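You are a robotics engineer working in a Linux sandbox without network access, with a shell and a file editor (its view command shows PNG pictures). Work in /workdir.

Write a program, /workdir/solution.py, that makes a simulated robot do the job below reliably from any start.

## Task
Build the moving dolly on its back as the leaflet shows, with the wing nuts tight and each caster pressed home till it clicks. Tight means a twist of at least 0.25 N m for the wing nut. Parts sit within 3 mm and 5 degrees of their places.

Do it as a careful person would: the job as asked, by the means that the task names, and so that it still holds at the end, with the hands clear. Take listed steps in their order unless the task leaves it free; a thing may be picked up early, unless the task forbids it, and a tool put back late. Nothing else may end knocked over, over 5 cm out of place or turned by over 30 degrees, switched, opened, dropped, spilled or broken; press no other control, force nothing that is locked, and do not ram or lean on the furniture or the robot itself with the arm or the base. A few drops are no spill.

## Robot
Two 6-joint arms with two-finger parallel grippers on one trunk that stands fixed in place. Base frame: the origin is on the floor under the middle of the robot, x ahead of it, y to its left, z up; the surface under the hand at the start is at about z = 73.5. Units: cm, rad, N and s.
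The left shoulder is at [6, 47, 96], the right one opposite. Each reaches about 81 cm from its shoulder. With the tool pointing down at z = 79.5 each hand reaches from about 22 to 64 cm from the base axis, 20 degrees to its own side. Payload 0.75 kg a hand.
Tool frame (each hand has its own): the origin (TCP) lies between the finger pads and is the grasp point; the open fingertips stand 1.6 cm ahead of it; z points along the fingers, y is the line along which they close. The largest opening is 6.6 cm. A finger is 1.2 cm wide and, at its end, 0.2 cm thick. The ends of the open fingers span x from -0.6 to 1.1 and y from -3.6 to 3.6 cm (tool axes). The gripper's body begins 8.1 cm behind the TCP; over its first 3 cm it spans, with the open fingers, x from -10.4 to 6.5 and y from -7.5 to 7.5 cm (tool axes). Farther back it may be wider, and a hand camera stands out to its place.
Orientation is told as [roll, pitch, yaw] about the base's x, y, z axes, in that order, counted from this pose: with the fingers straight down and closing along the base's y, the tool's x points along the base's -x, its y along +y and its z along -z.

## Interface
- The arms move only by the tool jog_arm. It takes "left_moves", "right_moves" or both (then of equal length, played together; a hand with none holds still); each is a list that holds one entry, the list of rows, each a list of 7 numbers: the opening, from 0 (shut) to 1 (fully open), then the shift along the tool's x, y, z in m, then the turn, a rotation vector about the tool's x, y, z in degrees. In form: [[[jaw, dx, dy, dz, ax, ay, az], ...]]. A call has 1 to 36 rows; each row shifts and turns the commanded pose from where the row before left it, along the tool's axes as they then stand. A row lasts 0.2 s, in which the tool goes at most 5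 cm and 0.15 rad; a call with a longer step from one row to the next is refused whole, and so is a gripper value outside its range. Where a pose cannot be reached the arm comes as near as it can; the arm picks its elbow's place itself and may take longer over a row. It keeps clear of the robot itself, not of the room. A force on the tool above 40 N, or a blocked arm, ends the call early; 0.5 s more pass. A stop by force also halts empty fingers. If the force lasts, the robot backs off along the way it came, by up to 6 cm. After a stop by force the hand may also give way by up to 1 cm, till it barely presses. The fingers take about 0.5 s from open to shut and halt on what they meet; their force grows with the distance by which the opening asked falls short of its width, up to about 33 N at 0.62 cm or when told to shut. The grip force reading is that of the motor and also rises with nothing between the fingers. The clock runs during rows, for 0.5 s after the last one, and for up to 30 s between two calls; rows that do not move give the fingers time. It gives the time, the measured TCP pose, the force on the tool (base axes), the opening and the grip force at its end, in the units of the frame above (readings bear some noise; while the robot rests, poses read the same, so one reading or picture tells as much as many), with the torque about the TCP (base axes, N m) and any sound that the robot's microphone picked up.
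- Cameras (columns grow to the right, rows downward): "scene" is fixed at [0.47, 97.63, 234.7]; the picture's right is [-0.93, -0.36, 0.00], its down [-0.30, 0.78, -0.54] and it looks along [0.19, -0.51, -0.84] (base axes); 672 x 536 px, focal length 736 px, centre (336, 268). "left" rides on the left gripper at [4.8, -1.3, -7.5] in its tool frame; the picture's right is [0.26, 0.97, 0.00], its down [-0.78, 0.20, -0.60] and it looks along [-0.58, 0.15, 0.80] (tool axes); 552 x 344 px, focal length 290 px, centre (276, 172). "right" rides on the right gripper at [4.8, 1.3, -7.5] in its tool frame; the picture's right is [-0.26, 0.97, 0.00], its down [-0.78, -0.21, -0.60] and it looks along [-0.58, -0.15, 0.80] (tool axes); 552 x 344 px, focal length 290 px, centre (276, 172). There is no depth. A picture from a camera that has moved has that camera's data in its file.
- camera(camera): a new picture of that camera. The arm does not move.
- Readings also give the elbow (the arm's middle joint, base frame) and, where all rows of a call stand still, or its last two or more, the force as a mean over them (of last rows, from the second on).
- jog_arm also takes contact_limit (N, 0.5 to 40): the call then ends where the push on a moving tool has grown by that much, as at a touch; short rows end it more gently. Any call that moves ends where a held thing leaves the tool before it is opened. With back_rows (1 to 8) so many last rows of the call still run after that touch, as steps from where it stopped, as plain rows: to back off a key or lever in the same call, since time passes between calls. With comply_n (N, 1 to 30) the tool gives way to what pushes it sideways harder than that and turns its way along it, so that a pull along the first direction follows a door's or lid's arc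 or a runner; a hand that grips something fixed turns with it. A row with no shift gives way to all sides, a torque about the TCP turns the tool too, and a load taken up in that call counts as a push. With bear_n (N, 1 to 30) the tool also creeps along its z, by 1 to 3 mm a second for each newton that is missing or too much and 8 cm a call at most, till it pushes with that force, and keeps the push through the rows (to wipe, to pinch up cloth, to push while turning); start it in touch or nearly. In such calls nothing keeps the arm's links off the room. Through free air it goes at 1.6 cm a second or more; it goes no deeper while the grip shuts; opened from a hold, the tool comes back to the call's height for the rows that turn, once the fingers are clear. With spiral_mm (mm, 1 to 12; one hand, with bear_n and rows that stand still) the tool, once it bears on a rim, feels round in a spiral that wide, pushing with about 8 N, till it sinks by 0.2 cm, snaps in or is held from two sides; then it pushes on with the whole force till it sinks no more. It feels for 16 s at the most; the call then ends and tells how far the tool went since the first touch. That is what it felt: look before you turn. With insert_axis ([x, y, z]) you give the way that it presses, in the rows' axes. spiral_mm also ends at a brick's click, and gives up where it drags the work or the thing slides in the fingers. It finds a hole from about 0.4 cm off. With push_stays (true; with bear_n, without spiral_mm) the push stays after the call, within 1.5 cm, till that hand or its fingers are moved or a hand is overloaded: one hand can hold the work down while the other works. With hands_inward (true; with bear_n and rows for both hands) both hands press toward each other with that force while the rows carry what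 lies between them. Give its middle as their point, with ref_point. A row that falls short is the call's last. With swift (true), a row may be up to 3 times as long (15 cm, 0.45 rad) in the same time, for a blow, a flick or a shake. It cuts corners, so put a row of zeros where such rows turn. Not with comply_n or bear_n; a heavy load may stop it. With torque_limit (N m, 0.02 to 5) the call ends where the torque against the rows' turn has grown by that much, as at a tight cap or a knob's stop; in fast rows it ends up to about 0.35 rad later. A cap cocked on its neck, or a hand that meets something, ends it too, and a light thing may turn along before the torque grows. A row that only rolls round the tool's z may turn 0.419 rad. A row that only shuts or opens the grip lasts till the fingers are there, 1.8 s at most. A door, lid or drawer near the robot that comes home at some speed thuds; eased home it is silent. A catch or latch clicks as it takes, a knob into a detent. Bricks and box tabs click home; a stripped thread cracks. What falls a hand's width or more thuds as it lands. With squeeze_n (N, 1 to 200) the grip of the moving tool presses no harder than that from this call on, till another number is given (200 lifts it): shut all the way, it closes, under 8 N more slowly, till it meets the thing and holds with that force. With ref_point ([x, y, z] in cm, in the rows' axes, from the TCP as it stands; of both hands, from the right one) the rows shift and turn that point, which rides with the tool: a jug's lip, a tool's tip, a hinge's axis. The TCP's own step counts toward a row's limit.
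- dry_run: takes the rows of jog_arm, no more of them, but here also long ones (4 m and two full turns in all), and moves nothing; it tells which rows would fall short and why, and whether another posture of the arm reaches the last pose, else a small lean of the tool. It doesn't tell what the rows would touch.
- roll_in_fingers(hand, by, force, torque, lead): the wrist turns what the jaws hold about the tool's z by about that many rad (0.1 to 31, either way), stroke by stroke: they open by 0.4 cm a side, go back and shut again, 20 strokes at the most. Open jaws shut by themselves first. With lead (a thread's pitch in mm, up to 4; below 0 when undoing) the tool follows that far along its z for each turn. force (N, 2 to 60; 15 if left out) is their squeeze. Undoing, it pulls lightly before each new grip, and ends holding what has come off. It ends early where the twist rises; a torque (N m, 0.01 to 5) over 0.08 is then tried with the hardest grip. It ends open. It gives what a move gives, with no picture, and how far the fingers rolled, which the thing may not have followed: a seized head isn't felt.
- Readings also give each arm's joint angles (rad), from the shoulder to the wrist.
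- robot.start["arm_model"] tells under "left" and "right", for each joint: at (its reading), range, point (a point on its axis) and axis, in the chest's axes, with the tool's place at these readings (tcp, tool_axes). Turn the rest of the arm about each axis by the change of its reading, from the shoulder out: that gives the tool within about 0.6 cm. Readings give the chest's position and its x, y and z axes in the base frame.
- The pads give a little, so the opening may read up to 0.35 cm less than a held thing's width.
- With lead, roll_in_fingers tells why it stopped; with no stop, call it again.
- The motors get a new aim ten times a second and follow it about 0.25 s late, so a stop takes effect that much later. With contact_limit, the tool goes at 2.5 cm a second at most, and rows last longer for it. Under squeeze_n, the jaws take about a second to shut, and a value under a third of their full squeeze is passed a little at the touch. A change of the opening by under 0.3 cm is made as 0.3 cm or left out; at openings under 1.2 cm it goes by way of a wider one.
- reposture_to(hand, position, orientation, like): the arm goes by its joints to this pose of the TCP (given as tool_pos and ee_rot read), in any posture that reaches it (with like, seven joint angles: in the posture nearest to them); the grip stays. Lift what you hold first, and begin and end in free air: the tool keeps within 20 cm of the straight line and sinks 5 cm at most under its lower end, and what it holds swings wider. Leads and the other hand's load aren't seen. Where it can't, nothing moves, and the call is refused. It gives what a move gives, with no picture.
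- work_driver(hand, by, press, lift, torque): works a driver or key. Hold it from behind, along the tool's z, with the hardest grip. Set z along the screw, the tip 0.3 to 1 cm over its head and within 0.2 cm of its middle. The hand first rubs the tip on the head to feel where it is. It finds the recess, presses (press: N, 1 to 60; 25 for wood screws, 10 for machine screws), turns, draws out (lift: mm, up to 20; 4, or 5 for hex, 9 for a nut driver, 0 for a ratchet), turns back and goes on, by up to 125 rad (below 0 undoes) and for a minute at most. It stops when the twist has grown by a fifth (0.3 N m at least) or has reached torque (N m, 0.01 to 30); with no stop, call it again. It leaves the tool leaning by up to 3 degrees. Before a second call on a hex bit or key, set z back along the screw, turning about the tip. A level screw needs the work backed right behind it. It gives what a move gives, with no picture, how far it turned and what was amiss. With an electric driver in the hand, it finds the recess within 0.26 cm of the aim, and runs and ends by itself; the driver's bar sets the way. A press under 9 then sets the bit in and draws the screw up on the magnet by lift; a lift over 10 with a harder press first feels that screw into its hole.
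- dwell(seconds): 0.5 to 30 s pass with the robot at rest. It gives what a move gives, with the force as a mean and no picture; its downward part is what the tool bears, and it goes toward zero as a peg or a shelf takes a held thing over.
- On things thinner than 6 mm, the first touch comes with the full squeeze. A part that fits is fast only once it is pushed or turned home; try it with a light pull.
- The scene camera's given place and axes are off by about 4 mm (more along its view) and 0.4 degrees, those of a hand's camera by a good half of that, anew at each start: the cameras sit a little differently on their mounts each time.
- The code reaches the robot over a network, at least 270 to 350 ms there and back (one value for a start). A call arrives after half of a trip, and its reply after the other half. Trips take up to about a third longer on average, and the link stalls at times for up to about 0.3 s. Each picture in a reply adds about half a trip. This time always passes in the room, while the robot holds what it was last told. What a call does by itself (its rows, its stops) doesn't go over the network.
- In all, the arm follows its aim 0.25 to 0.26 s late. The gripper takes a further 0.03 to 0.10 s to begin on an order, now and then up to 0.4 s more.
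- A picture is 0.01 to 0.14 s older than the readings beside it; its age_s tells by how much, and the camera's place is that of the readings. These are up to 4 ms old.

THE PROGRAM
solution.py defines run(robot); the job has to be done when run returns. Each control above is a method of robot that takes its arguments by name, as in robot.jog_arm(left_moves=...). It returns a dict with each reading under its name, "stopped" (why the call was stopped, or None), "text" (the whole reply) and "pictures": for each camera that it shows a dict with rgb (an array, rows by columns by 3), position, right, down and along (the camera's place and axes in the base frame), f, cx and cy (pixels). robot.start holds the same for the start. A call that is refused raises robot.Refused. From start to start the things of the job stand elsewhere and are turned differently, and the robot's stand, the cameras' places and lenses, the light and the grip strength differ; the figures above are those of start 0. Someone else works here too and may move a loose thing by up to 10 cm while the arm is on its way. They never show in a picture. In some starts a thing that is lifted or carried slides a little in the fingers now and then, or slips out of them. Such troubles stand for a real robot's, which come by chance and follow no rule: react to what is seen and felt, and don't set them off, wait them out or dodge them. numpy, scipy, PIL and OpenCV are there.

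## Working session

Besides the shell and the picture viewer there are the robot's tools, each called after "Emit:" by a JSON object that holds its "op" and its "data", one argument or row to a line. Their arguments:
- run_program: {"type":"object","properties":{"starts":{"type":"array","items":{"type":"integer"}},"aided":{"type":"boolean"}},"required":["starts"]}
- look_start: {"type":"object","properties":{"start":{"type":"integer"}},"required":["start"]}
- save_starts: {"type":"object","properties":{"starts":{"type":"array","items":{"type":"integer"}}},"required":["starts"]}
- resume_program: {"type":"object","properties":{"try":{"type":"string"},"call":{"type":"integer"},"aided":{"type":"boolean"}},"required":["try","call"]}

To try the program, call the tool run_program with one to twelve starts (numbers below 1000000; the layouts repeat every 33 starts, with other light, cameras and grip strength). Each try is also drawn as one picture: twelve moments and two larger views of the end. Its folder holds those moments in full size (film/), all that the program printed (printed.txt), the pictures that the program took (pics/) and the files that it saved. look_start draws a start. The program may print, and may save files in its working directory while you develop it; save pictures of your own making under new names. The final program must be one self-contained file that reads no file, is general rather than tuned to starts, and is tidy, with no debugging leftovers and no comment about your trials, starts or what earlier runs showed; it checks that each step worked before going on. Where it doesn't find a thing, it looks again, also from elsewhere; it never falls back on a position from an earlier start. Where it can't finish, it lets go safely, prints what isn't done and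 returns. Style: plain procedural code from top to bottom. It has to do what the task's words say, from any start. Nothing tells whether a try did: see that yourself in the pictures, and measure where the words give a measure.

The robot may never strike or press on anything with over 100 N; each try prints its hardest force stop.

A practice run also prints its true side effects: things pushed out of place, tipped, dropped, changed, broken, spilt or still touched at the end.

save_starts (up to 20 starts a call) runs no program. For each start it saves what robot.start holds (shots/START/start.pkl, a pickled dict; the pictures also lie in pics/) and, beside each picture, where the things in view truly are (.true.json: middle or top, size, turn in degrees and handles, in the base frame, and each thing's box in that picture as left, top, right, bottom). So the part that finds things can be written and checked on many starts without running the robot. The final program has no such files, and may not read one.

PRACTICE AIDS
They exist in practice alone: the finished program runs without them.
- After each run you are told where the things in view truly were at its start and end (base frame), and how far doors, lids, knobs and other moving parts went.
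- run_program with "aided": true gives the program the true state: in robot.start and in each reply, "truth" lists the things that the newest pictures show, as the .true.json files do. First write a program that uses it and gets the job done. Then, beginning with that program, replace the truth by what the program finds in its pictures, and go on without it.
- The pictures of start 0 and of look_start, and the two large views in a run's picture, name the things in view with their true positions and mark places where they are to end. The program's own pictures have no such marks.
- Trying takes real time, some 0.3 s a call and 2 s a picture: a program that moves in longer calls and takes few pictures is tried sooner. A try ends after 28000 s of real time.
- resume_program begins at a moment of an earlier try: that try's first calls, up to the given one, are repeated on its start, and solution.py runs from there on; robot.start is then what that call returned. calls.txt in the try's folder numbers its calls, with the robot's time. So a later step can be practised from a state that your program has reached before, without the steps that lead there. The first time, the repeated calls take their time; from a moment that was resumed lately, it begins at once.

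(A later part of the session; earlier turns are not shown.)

```bash
cd /workdir && cat src/p6a_looks.py src/p6b_finding.py
```

```text
# ---------------------------------------------------------------- looking

ERROR_SPREAD = np.array([.006] * 3 + [.035] * 3 + [.7] * 3 + [.06] * 3 + [.004] * 3)


def told_mount(hand):
    s = SIDE[hand]
    return frame(square(np.array([[0.2558 * s, -0.7756, -0.5771], [0.9667, 0.2054 * s, 0.1525 * s], [0, -0.597, 0.8023]])),
                 [4.77, -1.26 * s, -7.52])


def find_mount(hand, picture):
    """Where the camera truly sits on the hand, from the open fingers in its picture."""
    view = dict(view_of(picture), T=told_mount(hand))
    fingers = fingers_at(np.eye(4), STATE[hand]['width'])
    fit([view], fingers, [], [(fingers, view['T'], [0.2] * 3 + [0.003] * 3)], (20, 8, 4))
    trace('mount', hand, [round(f['match'], 2) for f in fingers])  # DEV
    return shift(0, STATE[hand]['width'] / 2) @ inv(fingers[0]['T']) @ view['T']


def robot_in_view(camera, tool=None):
    """The parts of the robot that may hide something from a camera."""
    parts = [new_thing('platform', np.eye(4))]
    for hand in SIDE:
        links = chain(hand, STATE[hand]['q'])
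        parts.append(new_thing('foot', links[0]))
        if hand == camera:
            parts += fingers_at(tool, STATE[hand]['width'])
        else:
            parts += [new_thing('link', links[1]), new_thing('link', links[2]), new_thing('palm', links[5])]
            parts += fingers_at(links[5], STATE[hand]['width'])
    return parts


def look(camera):
    view = view_of(STATE['robot'].camera(camera=camera)['pictures'][camera])
    if camera in SIDE:
        view['q'] = inverse(camera, view['T'] @ inv(told_mount(camera)))
        view['tool'] = tool_at(camera, view['q'])
        view['T'] = view['tool'] @ STATE[camera]['mount']
    return dict(view, camera=camera, robot=robot_in_view(camera, view.get('tool')))


def assembly():
    return [STATE['deck']] + [thing for thing in STATE['things'] if thing['seat'] is not None]


def move_assembly(T):
    change = T @ inv(STATE['deck']['T'])
    for thing in assembly():
        thing['T'] = change @ thing['T']


def flat_at(x, y, yaw):
    return shift(x, y, TABLE_Z) @ rz(yaw)


def level_assembly():
    T = STATE['deck']['T']
    move_assembly(flat_at(T[0, 3], T[1, 3], yaw_of(T)))


def solve_errors(sights):
    """Both arms' errors and the deck's place, from where each picture puts its hand over the deck."""
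    T = STATE['deck']['T']
    spread = np.r_[ERROR_SPREAD, ERROR_SPREAD, 3, 3, 0.2]
    start = np.r_[np.zeros(30), T[0, 3], T[1, 3], yaw_of(T)]

    def misfit(x):
        values, rows = start + x * spread, [x]
        for errors, hand in zip((values[:15], values[15:30]), SIDE):
            own = [s for s in sights if s['hand'] == hand]
            if own:
                eyes = tool_at(hand, np.array([s['q'] for s in own]), errors) @ STATE[hand]['mount']
                off = six_of(inv(eyes) @ flat_at(*values[30:]) @ inv(np.array([s['deck'] for s in own])))
                off = np.einsum('nij,nj->ni', np.array([s['weight'] for s in own]), off)
                rows.append((off / (1 + (off ** 2).sum(1, keepdims=True) / 25) ** 0.25).ravel())
        return np.concatenate(rows)

    result = least_squares(misfit, np.zeros(33), max_nfev=40)
    values = start + result.x * spread
    STATE['left']['errors'], STATE['right']['errors'] = values[:15], values[15:30]
    move_assembly(flat_at(*values[30:]))
    return np.linalg.norm(result.fun[33:].reshape(-1, 6), axis=1)


def sight_deck(hand, sights):
    """Adds to the sights where the deck lies in the hand's camera."""
    view, deck = look(hand), STATE['deck']
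    known = sum(s['hand'] == hand for s in sights)
    for spread, reaches in (([0.5] * 3 + [0.015] * 3, (20, 8, 4, 2.5)), ([1] * 3 + [0.04] * 3, (48, 12, 6, 3)),
                            ([2] * 3 + [0.06] * 3, (80, 24, 8, 3)))[known < 2:]:
        seen = dict(deck)
        doubt = fit([view], [seen], without(STATE['things'], deck), [([seen], view['T'], spread)], reaches)
        trace_view('sight', view, seen)  # DEV
        if doubt is not None and seen['match'] > 0.72 and seen['seen'] > 50:
            doubt = doubt + np.diag([0.03] * 3 + [0.0012] * 3) ** 2
            sights.append(dict(hand=hand, q=view['q'], deck=inv(view['T']) @ seen['T'],
                               weight=np.linalg.cholesky(inv(doubt)).T))
            off = solve_errors(sights)
            trace('errors', off.round(1), STATE[hand]['errors'].round(3))  # DEV
            return True
    return False


def viewpoint(hand, target, distance, heading, tilt, roll=0.0):
    """A tool pose whose camera has the target in the part of its picture that the fingers leave free."""
    return shift(*target) @ rz(heading) @ ry(-tilt) @ DOWN @ rz(roll) @ shift(-4.8 + 0.4 * distance, 0, 7.5 - distance)


def calibrate(hand, sights):
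    """Looks at the deck from postures that differ in every joint."""
    s, wanted = SIDE[hand], len(sights) + 8
    take_turn(hand)
    room = room_for(steep=1)
    x, y = STATE['deck']['T'][:2, 3]
    n = 600
    poses = np.array([viewpoint(hand, (x + a, y + s * b, 75), d, -s * heading, tilt, roll) for a, b, d, heading, tilt, roll in
                      RANDOM.uniform([-8, 2, 21, -1, -0.25, -1.2], [4, 16, 30, 2.2, 0.5, 1.2], (n, 6))])
    q = joints_for(hand, poses)
    ok = in_range(q) & (q[:, 2] > 0.55) & (q[:, 4] > 0.5) & (abs(q[:, 5]) < 2.6) & (poses[:, 2, 3] > 87)
    ok &= hand_gap(room, hand, q, FULL_OPEN) > 2
    q, used = q[ok], [STATE[hand]['q']]
    for _ in range(14):
        scale = np.array([2, 2, 1.5, 1.5, 1.5, 0.7])
        novelty = np.linalg.norm((q[:, None] - np.array(used)) * scale, axis=2).min(1)
        used.append(q[np.argmax(novelty - 0.35 * abs(q - STATE[hand]['q']).max(1))])
        travel(hand, tool_at(hand, used[-1]), FULL_OPEN)
        sight_deck(hand, sights)
        if len(sights) == wanted:
            break
    return len(sights) > wanted - 4


# ---------------------------------------------------------------- finding things

def resting(kind, up):
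    """The pose of a thing that lies on a top with its own direction up pointing upward."""
    T = frame(Rotation.align_vectors([[0, 0, 1]], [up])[0].as_matrix(), 0)
    return shift(z=-apply(T, CORNERS[kind])[:, 2].min()) @ T


RESTS = {kind: [resting(kind, (0, 0, 1))] for kind in ('deck', 'stand', 'spine', 'rail', 'nut', 'ring')}
RESTS['caster'] = [resting('caster', (-0.18, side * 0.98, -0.08)) for side in (1, -1)]
RESTS['caster'].append(np.eye(4))
RESTS['leaflet'] = [np.eye(4)]
COLOUR = dict(deck=PINE, leaflet=PAPER, stand=PINE, spine=BLUE, rail=TEAK, ring=RED, caster=TYRE, nut=STEEL)
MATCH = dict(deck=0.65, leaflet=0.3, stand=0.55, spine=0.6, rail=0.6, nut=0.55, ring=0.6, caster=0.6)
# The materials in light and shade, against the table: log brightness, red over green, green over blue.
PAINTS = np.array([(0, 0, 0, TABLE), (-0.45, 0, 0, TABLE), (-0.15, 0.145, 0.27, PINE), (-0.6, 0.17, 0.25, PINE), (-0.7, 0.32, 0.33, TEAK),
                   (-1.2, 0.34, 0.28, TEAK), (-0.48, -0.33, -0.4, BLUE), (-0.85, 0.88, 0.06, RED), (-1.15, 0, -0.02, TYRE)])
TABLE_LOW, TABLE_HIGH = np.array([16, -62]), np.array([84, 64])


def stencil_of(kind, rest):
    """Points on a resting thing's own colour, and points just beside it."""
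    corners, step = apply(rest, CORNERS[kind]), min(0.2 + RADIUS[kind] / 40, 0.6)
    rim = (2, 4) if kind == 'leaflet' else (0.6, 1.3)
    x, y = np.meshgrid(*(np.arange(corners[:, k].min() - rim[1], corners[:, k].max() + rim[1], step) for k in (0, 1)))
    points = np.c_[x.ravel(), y.ravel(), np.zeros(x.size)]
    rays = unit(points - [0, 0, 2000])
    depth, stuff, _, _ = cast(np.array([0, 0, 2000]), rays, [new_thing(kind, rest)])
    points[:, 2] = 2000 + depth * rays[:, 2]
    inside = points[stuff == COLOUR[kind]]
    far, nearest = cKDTree(inside[:, :2]).query(points[:, :2])
    points[:, 2] = inside[nearest, 2]
    beside = points[(far > rim[0]) & (far < rim[1])]
    return [RANDOM.choice(some, 50 + int(6 * RADIUS[kind])) for some in (inside, beside)]


STENCILS = {kind: [stencil_of(kind, rest) for rest in RESTS[kind]] for kind in COLOUR}


def on_table(points):
    return ((points[..., :2] > TABLE_LOW) & (points[..., :2] < TABLE_HIGH)).all(axis=-1)


def foreseen(view, things):
    """For each pixel the material, owner and point that the known things make it show."""
    height, width = view['image'].shape[:2]
    rays, eye = rays_of(view, np.stack(np.meshgrid(np.arange(width), np.arange(height)), axis=-1).reshape(-1, 2)), view['T'][:3, 3]
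    depth, stuff, _, owner = cast(eye, rays, things)
    depth = np.minimum(depth, (eye[2] - TABLE_Z) / np.maximum(-rays[:, 2], 1e-3))
    return stuff.reshape(height, width), owner.reshape(height, width), (eye + depth[:, None] * rays).reshape(height, width, 3)


def grown(mask, pixels):
    return cv2.dilate(mask.astype(np.uint8), cv2.getStructuringElement(cv2.MORPH_ELLIPSE, (2 * pixels + 1,) * 2)) > 0


def paints_of(view, bare):
    """The material that each pixel's colour speaks for, and where there is fine grey detail."""
    logs = np.log(view['image'] + 8)
    tints = np.dstack([logs.mean(axis=2), logs[..., 0] - logs[..., 1], logs[..., 1] - logs[..., 2]])
    white = STATE['white'].get(view['camera'], np.array([5.3, 0.07, 0.12]))
    if bare.sum() > 4000:
        white = np.median(tints[bare & (tints[..., 0] >= np.median(tints[bare, 0]))], axis=0)
        STATE['white'][view['camera']] = white
    paint = PAINTS[(((tints[:, :, None] - white - PAINTS[:, :3]) * [0.3, 1, 1]) ** 2).sum(axis=3).argmin(axis=2), 3]
    smooth = cv2.GaussianBlur(tints[..., 0], (0, 0), 0.8)
    detail = cv2.morphologyEx(smooth, cv2.MORPH_GRADIENT, np.ones((3, 3))) > 0.11
    return paint, detail & ((paint == TABLE) | (paint == TYRE))


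def stencil_scores(view, clues, stencil, poses):
    """From 1.5, where the clues fill the stencil and end at its edge, down to -1.5."""
    means = []
    for points in stencil:
        u, v = np.moveaxis(project(view, apply(poses, points)) + 1.5, -1, 0)
        means.append(clues[v.clip(0, len(clues) - 1).astype(int), u.clip(0, clues.shape[1] - 1).astype(int)].mean(axis=-1))
    return means[0] - 0.5 * means[1]


def lay_stencil(view, clues, kind, stencil, tops, places):
    """The level poses, best first, that lay a stencil on the clues, by a random search that begins at the given places."""
    for spread in (0, 1, 1, 0.6, 0.4, 0.25, 0.15):
        if spread:
            noise = spread * RANDOM.normal(size=(500, 3)) * [0.5 + RADIUS[kind] / 10, 0.5 + RADIUS[kind] / 10, 0.12]
            places = np.vstack([places, RANDOM.choice(places, 500) + noise])
        poses = shift(places[:, 0], places[:, 1], tops[cells_of(places)]) @ rz(places[:, 2])
        scores = stencil_scores(view, clues, stencil, poses) - 3 * ~on_table(places)
        best = np.argsort(-scores)[:12]
        places = places[best]
    return scores[best[0]], poses[best[0]]


def guesses(kind, pose, rest):
    """The poses that a thing may have whose colour lies as in the given one."""
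    if kind == 'nut':
        return [pose @ rz(k * PI / 6) @ rest for k in range(6)]
    if kind != 'caster':
        return [pose @ rest]
    wheel = apply(pose @ rest, WHEEL)
    poses = [shift(*wheel[:2], pose[2, 3]) @ rz(k * PI / 6) @ shift(*-apply(r, WHEEL)[:2]) @ r for r in RESTS[kind][:2] for k in range(12)]
    holes = [stand['T'] @ shift(0, y, STAND_TOP) for stand in all_of('stand') for y in STAND_HOLES]
    return poses + [hole @ rz(k * PI / 6) for hole in holes if np.hypot(*(hole[:2, 3] - wheel[:2])) < 4.5 for k in range(12)]


def matches(thing):
    return thing['match'] > MATCH[thing['kind']] and thing['seen'] > 8


def fit_loose(view, thing, slack, turn=None):
    """A copy of a thing that is fitted to the view, as it may have slid and turned so far."""
    trial, tilt = dict(thing), 0.08 if thing['kind'] == 'caster' else 0.01
    spread = [slack, slack, 0.1 + tilt, tilt, tilt, turn or slack / max(RADIUS[thing['kind']], 3) * 1.5]
    reach = int(1.8 * slack * view['f'] / apart(view['T'], thing['T'])) + 6
    near = [t for t in without(STATE['things'], thing) if apart(t['T'], thing['T']) < RADIUS[t['kind']] + RADIUS[thing['kind']] + 10]
    doubt = fit([view], [trial], near, [([trial], level_at(thing['T']), spread)], (reach, 6, 3, 2.5))
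    return dict(trial, doubt=np.inf if doubt is None else np.sqrt(doubt[0, 0] + doubt[1, 1]))


def discover(view, kinds):
    """Adds to the known things those of the given kinds that the view shows and that are not yet accounted for."""
    stuff, owner, points = foreseen(view, view['robot'] + STATE['things'])
    paint, detail = paints_of(view, (stuff == TABLE) & on_table(points))
    hidden = grown(grown(stuff == ROBOT, 8) & np.isin(paint, (TYRE, TABLE)) & (view['image'].mean(axis=2) < 120), 3)
    tops = room_of([t for t in STATE['things'] if t['seat'] is not None or t['kind'] in ('deck', 'stand')], 1)['tops']
    for kind in kinds:
        colour = COLOUR[kind]
        if kind == 'leaflet':
            shows = grown(detail, 4) & ~grown(stuff == PINE, 4)
        elif kind == 'nut':
            shows = grown(detail & ~grown(np.isin(stuff, (STEEL, TYRE, HUB, HOLE, PAPER)), 6) & (paint == TABLE), 1)
            shows &= ~(grown(stuff == TABLE, 4) & grown(stuff != TABLE, 4))
        else:
            shows = (paint == colour) & ~grown((stuff == colour) | (stuff == PAPER), 3)
        for _ in range(8):
            clues = np.pad(np.where(hidden, 0, np.where(shows, 1, -1)), 1)
            seeds = points[shows & ~hidden & on_table(points)]
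            if len(seeds) < 30:
                break
            stencil, rest = STENCILS[kind][0], RESTS[kind][0]
            yaws = RANDOM.uniform(-1, 1, 3000) * (0.6 if kind == 'leaflet' else PI)
            marks = (rz(yaws)[:, :3, :3] @ RANDOM.choice(stencil[0], 3000)[..., None])[..., 0]
            seeds, eye = RANDOM.choice(seeds, 3000), view['T'][:3, 3]
            seeds = seeds + (eye - seeds) * marks[:, 2:] / (eye[2] - seeds[:, 2:])
            score, pose = lay_stencil(view, clues, kind, stencil, tops, np.c_[(seeds - marks)[:, :2], yaws])
            if score < 0.45:
                break
            best = max((fit_loose(view, new_thing(kind, T), 0.4 + RADIUS[kind] / 20, 0.2 if RADIUS[kind] < 8 else 0.05)
                        for T in guesses(kind, pose, rest)), key=lambda t: t['match'] * t['seen'] ** 0.2)
            good = matches(best) and best['doubt'] < 0.4
            trace('found' if good else 'rejected', kind, best['T'][:3, 3], 'score %.2f match %.2f seen %.0f doubt %.2f' % (score, best['match'], best['seen'], best['doubt']))  # DEV
            covered, own, _ = foreseen(view, [best if good else new_thing(kind, pose @ rest)])
            shows &= ~grown(own == 0, 4)
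            if good:
                STATE['things'].append(best)
                stuff = np.where(own == 0, covered, stuff)
                if kind in ('deck', 'leaflet', 'stand', 'spine'):
                    break
```

```bash
cd /workdir && cat src/p7_plans.py src/p8_skills.py
```

```text
# ---------------------------------------------------------------- choosing hands, grasps and places to hand over

PINCH = (0.3, 0, 1.14)
TO_PINCH = shift(*np.negative(PINCH))
WIDTH = dict(spine=3.0, rail=4.58, nut=1.66, ring=5.6, caster=4.98)
BACK_OFF = 4.5
SET_DOWN_COST = 5.0
HALF_TURNS, ALL_ROUND = rz(np.array([0, PI])), rz(np.arange(24) * PI / 12)
ALIKE = dict(spine=HALF_TURNS, rail=HALF_TURNS, nut=HALF_TURNS, ring=ALL_ROUND, caster=np.eye(4)[None])
ALIKE_IN_SEAT = dict(ALIKE, nut=ALL_ROUND, caster=ALL_ROUND)


def depth_in(kind, points):
    return np.max([-(points @ s['planes'][:, :3].T + s['planes'][:, 3]).max(axis=-1) for s in SHAPES[kind]], axis=0)


def grasps_of(kind):
    """The ways to hold a part: the tool's pose on it, the opening to come with, and a cost."""
    tilts = np.radians([0, 10, -10, 20, -20, 32, -32, 44, -44])
    if kind == 'spine':
        ways = [(shift(x, 0, 0.1) @ ry(t), 0.1 * x * x) for x in (0, 2, -2, 4, -4) for t in tilts]
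    elif kind == 'rail':
        ways = [(shift(0, y, 1.7 if y else 2.45) @ rz(PI / 2) @ ry(t), 0.15 * y * y) for y in (0, 3, -3) for t in tilts]
    elif kind == 'nut':
        ways = [(shift(-0.25, 0, 0.85) @ ry(t), 0) for t in tilts]
    elif kind == 'ring':
        ways = [(shift(z=0.15) @ ry(t), 0) for t in tilts]
    else:
        ways = [(shift(*WHEEL) @ ry(round_wheel) @ rx(t) @ rz(flip * PI / 2) @ shift(z=-0.35), abs(round_wheel))
                for round_wheel in np.radians([0, 17, -17, 34, 50]) for flip in (1, -1)
                for t in np.radians([0, 20, -20, 42, -42, 52, -52, 70, -70, 86, -86, 106, -106, 126, -126])]
    grasps = [(T @ DOWN @ TO_PINCH, min(WIDTH[kind] + spare, FULL_OPEN), cost + extra)
              for T, cost in ways for spare, extra in ((1.4, 0), (0.75, 1.2))]
    grasps = [g for g in grasps if depth_in(kind, hand_points(g[0], g[1])).max() < -0.1]
    return dict(zip(('T', 'opening', 'cost'), map(np.array, zip(*grasps))))


GRASPS = {kind: grasps_of(kind) for kind in WIDTH}


def strain(q):
    """The cost of coming near the ends of the joints' ranges."""
    margin = np.minimum(q - JOINT_LOW, JOINT_HIGH - q)
    return 2.5 * np.exp(-margin.clip(0) / [0.1, 0.08, 0.12, 0.2, 0.2, 0.15]).sum(axis=-1)


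def pose_costs(room, hand, tools, openings, rise=BACK_OFF):
    """What it costs to work at these tool poses; infinite where one is out of reach or has no room."""
    shape, tools = tools.shape[:-2], tools.reshape(-1, 4, 4)
    openings, costs = np.broadcast_to(openings, shape).ravel(), np.full(len(tools), np.inf)
    some = np.flatnonzero(tools[:, 2, 2] < -0.55)
    q, back, up = (joints_for(hand, T) for T in (tools[some], tools[some] @ shift(z=-BACK_OFF), shift(z=rise) @ tools[some]))
    ok = in_range(q) & in_range(back) & in_range(up + [0, 0, 0.08, 0, 0, 0])
    some, q, back = some[ok], q[ok], back[ok]
    for part in np.array_split(np.arange(len(some)), len(some) // 2000 + 1):
        gap = hand_gap(room, hand, q[part], openings[some[part]])
        part, gap = part[gap > 0.1], gap[gap > 0.1]
        for k in (0.3, 0.65, 1):
            gap = np.minimum(gap, hand_gap(room, hand, q[part] + k * (back[part] - q[part]), openings[some[part]]))
        lean = PI - lean_of(tools[some[part]])
        costs[some[part]] = np.where(gap > 0.1, 5 * np.exp((0.1 - gap) / 0.3) + strain(q[part]) + 2 * lean ** 2, np.inf)
    return costs.reshape(shape)


def grasp_costs(room, kind, poses):
    """Costs by hand, pose and grasp."""
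    grasps = GRASPS[kind]
    return np.array([pose_costs(room, hand, poses[..., None, :, :] @ grasps['T'], grasps['opening']) for hand in SIDE]) + grasps['cost']


def seat_costs(room, kind, seat):
    costs = grasp_costs(room, kind, STATE['deck']['T'] @ seat @ ALIKE_IN_SEAT[kind]).min(axis=1)
    if kind == 'nut':
        costs[:, lean_of(GRASPS[kind]['T'] @ DOWN) > 0.05] = np.inf
    return costs


def spare_places(room, kind):
    """Poses on the deck or the table where a part can lie free and steady."""
    deck = STATE['deck']['T']
    spots = [apply(deck, (x, y, 0)) for x in (-11, -7.5, -4, 0, 4, 7.5, 11) for y in (-8.4, -7, -5, 5, 7, 8.4)]
    spots += [(x, y, 0) for x in np.arange(24, 58, 5.5) for y in np.arange(-56, 50, 6.0)]
    turns = rz(yaw_of(deck) + np.arange(dict(ring=1, caster=12).get(kind, 6)) * PI / 6)
    spots = np.array(spots)
    spots[:, 2] = room['tops'][cells_of(spots)]
    spots = spots[(spots[:, 2] < TABLE_Z + 0.05) | (abs(spots[:, 2] - TABLE_Z - DECK_TOP) < 0.05)]
    poses = (shift(*spots.T)[:, None, None] @ turns[:, None] @ np.array(RESTS[kind])).reshape(-1, 4, 4)
    top = np.repeat(spots[:, 2], len(poses) // len(spots))[:, None]
    points = apply(poses, CLOUDS[kind])
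    under = np.linalg.norm(CLOUDS[kind][:, :2], axis=1) < 7.5
    steady = (abs(room['tops'][cells_of(points[:, under])] - top) < 0.05).all(axis=1) & (points[..., 1].min(axis=1) > -59)
    points[..., 2] = top + 0.6
    gaps = gap_at(room, points).min(axis=1)
    poses, gaps = poses[steady & (gaps > 0.7)], gaps[steady & (gaps > 0.7)]
    some = np.argsort(abs(poses[:, 1, 3] + 8) + RANDOM.uniform(0, 45, len(poses)))[:360]
    return poses[some], 3 * np.exp((0.7 - gaps[some]) / 0.4)


def ways_on(room, kind, seat):
    """For each hand and grasp: the cost of going straight to the seat, and of going by each spare place."""
    straight = seat_costs(room, kind, seat)
    places, place_costs = spare_places(room, kind)
    at_place = grasp_costs(room, kind, places[:, None] @ ALIKE[kind]).min(axis=2)
    onward = straight
    for _ in range(2):
        from_place = (at_place + onward[:, None]).min(axis=(0, 2), initial=np.inf)
        by_place = at_place + (from_place + place_costs + SET_DOWN_COST)[:, None]
        onward = np.minimum(straight, by_place.min(axis=1, initial=np.inf))
    return dict(straight=straight, by_place=by_place, onward=onward, places=places)


def best_grasp(thing, ways):
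    """The cheapest first move for a thing: (cost, hand, number of the grasp, the turn of the thing it goes with)."""
    kind = thing['kind']
    costs = grasp_costs(room_for(thing), kind, thing['T'] @ ALIKE[kind]) + ways['onward'][:, None]
    h, alike, g = np.unravel_index(costs.argmin(), costs.shape)
    return costs.min(), list(SIDE)[h], g, ALIKE[kind][alike]


def seats_of(kind):
    """A kind's seats on the deck, the right end and the far side first."""
    top = DECK_TOP + RAIL_TOP
    corners = [(x, y) for x in (1, -1) for y in (1, -1)]
    return dict(spine=[shift(z=DECK_TOP + 0.8)], rail=[shift(x * STUD_X, 0, DECK_TOP) for x in (1, -1)],
                nut=[shift(x * STUD_X, y * STUD_Y, top) for x, y in corners],
                ring=[shift(x * STUD_X, y * BOSS_Y, top + 0.7) for x, y in corners],
                caster=[shift(x * STUD_X, y * BOSS_Y, DECK_TOP + BOSS_TOP) for x, y in corners])[kind]


# ---------------------------------------------------------------- taking, carrying and seating parts

SQUEEZE = dict(spine=200, rail=200, nut=200, ring=4, caster=200)
# How far over its seat a part first meets what it goes on, and the points of it that have to line up.
ENTRY = dict(spine=PEG_TOP - DECK_TOP, rail=STUD_TOP - DECK_TOP, nut=STUD_TOP - DECK_TOP - RAIL_TOP, ring=BOSS_TOP - RAIL_TOP,
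             caster=STEM)
MATING = dict(spine=(0, 0, -0.8), rail=(0, 0, 0), nut=(0, 0, 0), ring=(0, 0, -0.7), caster=(0, 0, -STEM))
HOME = dict(spine=0.3, rail=0.4, ring=0.3, caster=1.1)


def refit(thing, view, slack):
    """Fits a loose thing anew, from near where it was."""
    tilt = 0.08 if thing['kind'] == 'caster' else 0.01
    spread = [slack, slack, 0.06 + tilt, tilt, tilt, slack / max(RADIUS[thing['kind']], 3) * 1.5]
    trial = dict(thing)
    fit([view], [trial], without(STATE['things'], thing), [([trial], level_at(thing['T']), spread)], (int(40 * slack) + 6, 8, 4, 2.5))
    trace_view('refit', view, trial)  # DEV
    trace('moved', six_of(inv(thing['T']) @ trial['T']))  # DEV
    if matches(trial):
        thing['T'] = trial['T']
    return matches(trial)


def refit_grip(hand, view, slack=1.0):
    """Fits how the part lies in the fingers."""
    thing = held_by(hand)
    trial = dict(thing, T=view['tool'] @ thing['grip'])
    spread = slack * np.array([0.2, 0.12, 0.15, 0.03, 0.08, 0.03])
    fit([view], [trial], without(STATE['things'], thing), [([trial], view['tool'] @ shift(*PINCH), spread)], (int(24 * slack), 8, 4, 2.5))
    trace_view('grip', view, trial)  # DEV
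    trace('slid', six_of(TO_PINCH @ inv(view['tool']) @ trial['T'] @ inv(thing['grip']) @ shift(*PINCH)).round(3).tolist())  # DEV
    if matches(trial):
        thing.update(grip=inv(view['tool']) @ trial['T'], T=trial['T'])
    return matches(trial)


def refit_assembly(view, slack=0.3):
    level_assembly()
    before, parts = STATE['deck']['T'], [t for t in assembly() if t['kind'] in ('deck', 'spine', 'rail', 'ring')]
    trials = [dict(t) for t in parts]
    pivot = shift(*view['tool'][:2, 3], TABLE_Z + 3)
    fit([view], trials, without(STATE['things'], *parts), [(trials, pivot, [slack, slack, 0.1, 0.003, 0.003, slack / 25])],
        (int(40 * slack) + 6, 8, 4, 2.5))
    seen = sum(t['seen'] for t in trials)
    good = seen > 20 and sum(t['seen'] * t['match'] for t in trials) > 0.55 * seen
    trace_view('assembly', view, *trials)  # DEV
    trace('deck moved', six_of(inv(before) @ trials[0]['T']).round(3).tolist())  # DEV
    if good:
        move_assembly(trials[0]['T'])
    return good


def holds(hand):
    """Whether the fingers still hold their part; if not, it counts as lost."""
    thing, arm = held_by(hand), STATE[hand]
    if thing and not (arm['grasp'] > 1.5 and abs(arm['width'] - WIDTH[thing['kind']] + 0.1) < 0.55):
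        trace('LOST', thing['kind'])  # DEV
        thing['held'] = None
    return held_by(hand) is not None


def take(thing, hand, g, alike):
    kind = thing['kind']
    grasp, opening = alike @ GRASPS[kind]['T'][g], GRASPS[kind]['opening'][g]
    take_turn(hand)
    if not travel(hand, thing['T'] @ grasp @ shift(z=-BACK_OFF), FULL_OPEN):
        return False
    if not refit(thing, look(hand), 0.6):
        return False
    glide(hand, thing['T'] @ grasp @ shift(z=-2.6), opening=opening)
    if not refit(thing, look(hand), 0.2):
        return False
    nudge(hand, thing['T'] @ grasp @ shift(z=-1.3))
    settle(hand, thing['T'] @ grasp @ shift(z=-1.3), across=0.2, height=0.6, tries=2)
    nudge(hand, thing['T'] @ grasp)
    settle(hand, thing['T'] @ grasp, across=0.15, height=0.17, tries=3)
    work_jaws(hand, 0, squeeze_n=SQUEEZE[kind])
    thing.update(held=hand, grip=inv(tool_of(hand)) @ thing['T'])
    glide(hand, shift(z=BACK_OFF) @ tool_of(hand))
    return holds(hand) and refit_grip(hand, look(hand))


def let_go(hand, opening):
    held_by(hand)['held'] = None
    work_jaws(hand, min(opening, FULL_OPEN), squeeze_n=200)
    glide(hand, tool_of(hand) @ shift(z=-BACK_OFF))


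def stand_back(hand, point):
    """Raises the empty hand to where its camera has the point well in view."""
    T = tool_of(hand)
    poses = np.array([viewpoint(hand, point, distance, yaw_of(T @ DOWN) + turn, tilt, 0) for distance in (18, 22)
                      for turn in np.arange(-6, 7) * 0.4 for tilt in (0, 0.25, -0.25, -0.5)])
    q = joints_for(hand, poses)
    cost = abs(q - STATE[hand]['q']) @ [2, 2, 1, 1, 1, 0.6] + 100 * ~in_range(q)
    cost += 100 * (hand_gap(room_for(steep=1), hand, q, FULL_OPEN) < 2)
    return travel(hand, poses[cost.argmin()], FULL_OPEN)


def set_down(hand, places):
    thing = held_by(hand)
    kind = thing['kind']
    tools = places @ inv(thing['grip'])
    T = tools[pose_costs(room_for(), hand, tools, min(WIDTH[kind] + 0.8, FULL_OPEN)).argmin()]
    travel(hand, shift(z=3) @ T)
    glide(hand, shift(z=1) @ T)
    nudge(hand, shift(z=0.1) @ T)
    if tool_of(hand)[2, 3] > T[2, 3] + 0.25:
        nudge(hand, T)
    thing['T'] = shift(*thing['T'][:2, 3] - (T @ thing['grip'])[:2, 3]) @ T @ thing['grip']
    let_go(hand, WIDTH[kind] + 1.2)
    return refit(thing, look(hand), 0.4)


def off_seat(thing, seat):
    return six_of(inv(STATE['deck']['T'] @ seat) @ thing['T'])


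def over_seat(thing, seat, height):
    """The tool's pose that has the held part so high over its seat, and the point of the tool that has to be there."""
    return shift(z=height) @ STATE['deck']['T'] @ seat @ inv(thing['grip']), apply(thing['grip'], MATING[thing['kind']])


def line_up(hand, seat):
    """Brings the held part just over its seat. Returns the seat, turned as the part is to sit in it."""
    thing = held_by(hand)
    kind = thing['kind']
    seats = seat @ ALIKE_IN_SEAT[kind]
    tools = STATE['deck']['T'] @ seats @ inv(thing['grip'])
    costs = pose_costs(room_for(), hand, tools, min(WIDTH[kind] + 0.8, FULL_OPEN))
    if kind == 'nut':
        costs += 3 * abs(joints_for(hand, tools)[:, 5] - 2.3 * SIDE[hand])
    trace('seat costs', costs.round(1))  # DEV
    seat = seats[costs.argmin()]
    travel(hand, over_seat(thing, seat, ENTRY[kind] + 3)[0])
    for height, slack in ((1.5, 0.5), (0.7, 0.15)):
        view = look(hand)
        refit_grip(hand, view, slack * 2)
        refit_assembly(view, slack)
        T, point = over_seat(thing, seat, ENTRY[kind] + height)
        if height > 1 or np.linalg.norm(six_of(inv(T) @ tool_of(hand))[3:] * [1, 1, 1.5]) > 0.02:
            glide(hand, T, 0.7)
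        else:
            nudge(hand, T, point)
    for height in (0.5, 0.35, 0.25):
        if np.hypot(*(apply(tool_of(hand), point) - apply(T, point))[:2]) > 0.07:
            nudge(hand, over_seat(thing, seat, ENTRY[kind] + height)[0], point)
    return seat


def pressing(hand):
    """How hard the tool presses down beyond what friction reads as."""
    return STATE[hand]['force'][2] + load_of(hand) - 3.0


def feel_round(hand, force=6):
    down = tool_of(hand)[:3, :3].T @ [0, 0, -1]
    return send(hand, np.zeros((3, 6)), bear_n=force, spiral_mm=5, insert_axis=down.tolist())


def wiggle(hand):
    """Circles and twists the held part a little, to free it where it binds."""
    order, angles = STATE[hand]['order'], np.arange(17) * PI / 4
    size = np.sin(np.linspace(0, PI, 17)) ** 0.5
    poses = shift(0.2 * size * np.cos(angles), 0.2 * size * np.sin(angles)) @ level_at(order) @ rz(0.035 * size * np.sin(1.5 * angles))
    poses = poses @ inv(level_at(order)) @ order
    return send(hand, six_of(inv(poses[:-1]) @ poses[1:]), touching=True)


def lower_in(hand, seat):
    """Lowers the held part onto its pins, feeling for them where it rests on their ends. Returns how high it stays."""
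    thing = held_by(hand)
    entry, home = ENTRY[thing['kind']], HOME[thing['kind']]
    nudge(hand, *over_seat(thing, seat, entry - 0.4), 0.2, touching=True)
    remedies = [feel_round, wiggle]
    for _ in range(12):
        height = off_seat(thing, seat)[2]
        trace('lower', off_seat(thing, seat).round(3).tolist(), round(pressing(hand), 1))  # DEV
        if height < home or not holds(hand):
            break
        if pressing(hand) < 4:
            shove(hand, np.array([0, 0, -min(height, 0.35 if height > entry - 0.5 else 0.9)]), 0.3, touching=True)
        elif remedies:
            remedies.pop(0 if height > entry - 0.45 else -1)(hand)
        else:
            break
    return off_seat(thing, seat)[2]


def inspect(hand, thing, seat):
    """Looks how a part that was let go sits, and counts it to the assembly if it is home."""
    released = thing['T']
    thing['T'] = STATE['deck']['T'] @ seat
    stand_back(hand, thing['T'][:3, 3])
    view = look(hand)
    if not refit_assembly(view, 0.3):
        refit_assembly(view, 1.2)
    trials = [dict(thing, T=STATE['deck']['T'] @ seat), dict(thing, T=released)]
    for trial, spread in zip(trials, ([0.1, 0.1, 0.1, 0.01, 0.01, 0.1 / RADIUS[thing['kind']] + 0.2 * (thing['kind'] == 'caster')],
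                                      [0.4, 0.4, 0.5, 0.08, 0.08, 0.1])):
        fit([view], [trial], without(STATE['things'], thing), [([trial], level_at(trial['T']), spread)], (int(50 * spread[0]) + 4, 6, 3, 2.5))
        trace_view('inspect', view, trial)  # DEV
        trace('inspect', off_seat(trial, seat).round(3).tolist())  # DEV
    thing['T'] = max(trials, key=lambda t: t['match'])['T']


def start_nut(hand, seat):
    """Sets the held nut on its stud and gives it the first turn."""
    nut = held_by(hand)
    nudge(hand, *over_seat(nut, seat, ENTRY['nut'] - 0.15), 0.15, touching=True)
    for _ in range(4):
        trace('lower', off_seat(nut, seat).round(3).tolist(), round(pressing(hand), 1))  # DEV
        if pressing(hand) > 2.5:
            break
        shove(hand, np.array([0, 0, -0.2]), 0.1, touching=True)
    roll(hand, min(PI + 0.6, 2.9 + SIDE[hand] * STATE[hand]['q'][5]), 0.25, touching=True)
    trace('started', off_seat(nut, seat).round(3).tolist(), round(pressing(hand), 1))  # DEV
    nut['held'] = None
    work_jaws(hand, WRENCH_WIDE)


WRENCH_WIDE, WRENCH_NARROW, WRENCH_LEAD, WRENCH_SLACK = 5.8, 2.7, 1.0, 0.75


def sight_nut(hand, nut, seat):
    """Finds how high a nut stands on its stud and how its wings are turned."""
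    view, trials = look(hand), []
    if not refit_assembly(view, 0.3):
        refit_assembly(view, 1.0)
    stud, height = STATE['deck']['T'] @ seat, off_seat(nut, seat)[2].clip(0, 0.8)
    for turn in (0, 1, -1, 2, -2, 3):
        trial = dict(nut, T=shift(*stud[:2, 3], stud[2, 3] + height) @ rz(yaw_of(nut['T']) + turn * PI / 6))
        fit([view], [trial], without(STATE['things'], nut), [([trial], trial['T'], [0.05, 0.05, 0.15, 0.01, 0.01, 0.2])], (14, 6, 3, 2.5))
        trials.append(trial)
        if trial['match'] > 0.7:
            break
    best = max(trials, key=lambda t: t['match'])
    trace_view('nut', view, best)  # DEV
    trace('nut', off_seat(best, seat).round(3).tolist(), len(trials))  # DEV
    if matches(best):
        nut['T'] = best['T']
    return matches(best)


def ease(hand):
    """Takes the strain out of the joints, so that the arm has no reason to creep."""
    arm = STATE[hand]
    shove(hand, order_for(hand, arm['q'], 0)[:3, 3] - arm['order'][:3, 3], 1.0)


def roll_to_wings(hand, nut, lead):
    """The roll, from the wrist's open end, that puts the fingers so far short of pushing the wings."""
    now = -SIDE[hand] * STATE[hand]['q'][5]
    wings = yaw_of(inv(tool_of(hand)) @ nut['T'])
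    return (now + wings + WRENCH_LEAD - lead + 2.9) % PI - 2.9 - now
```

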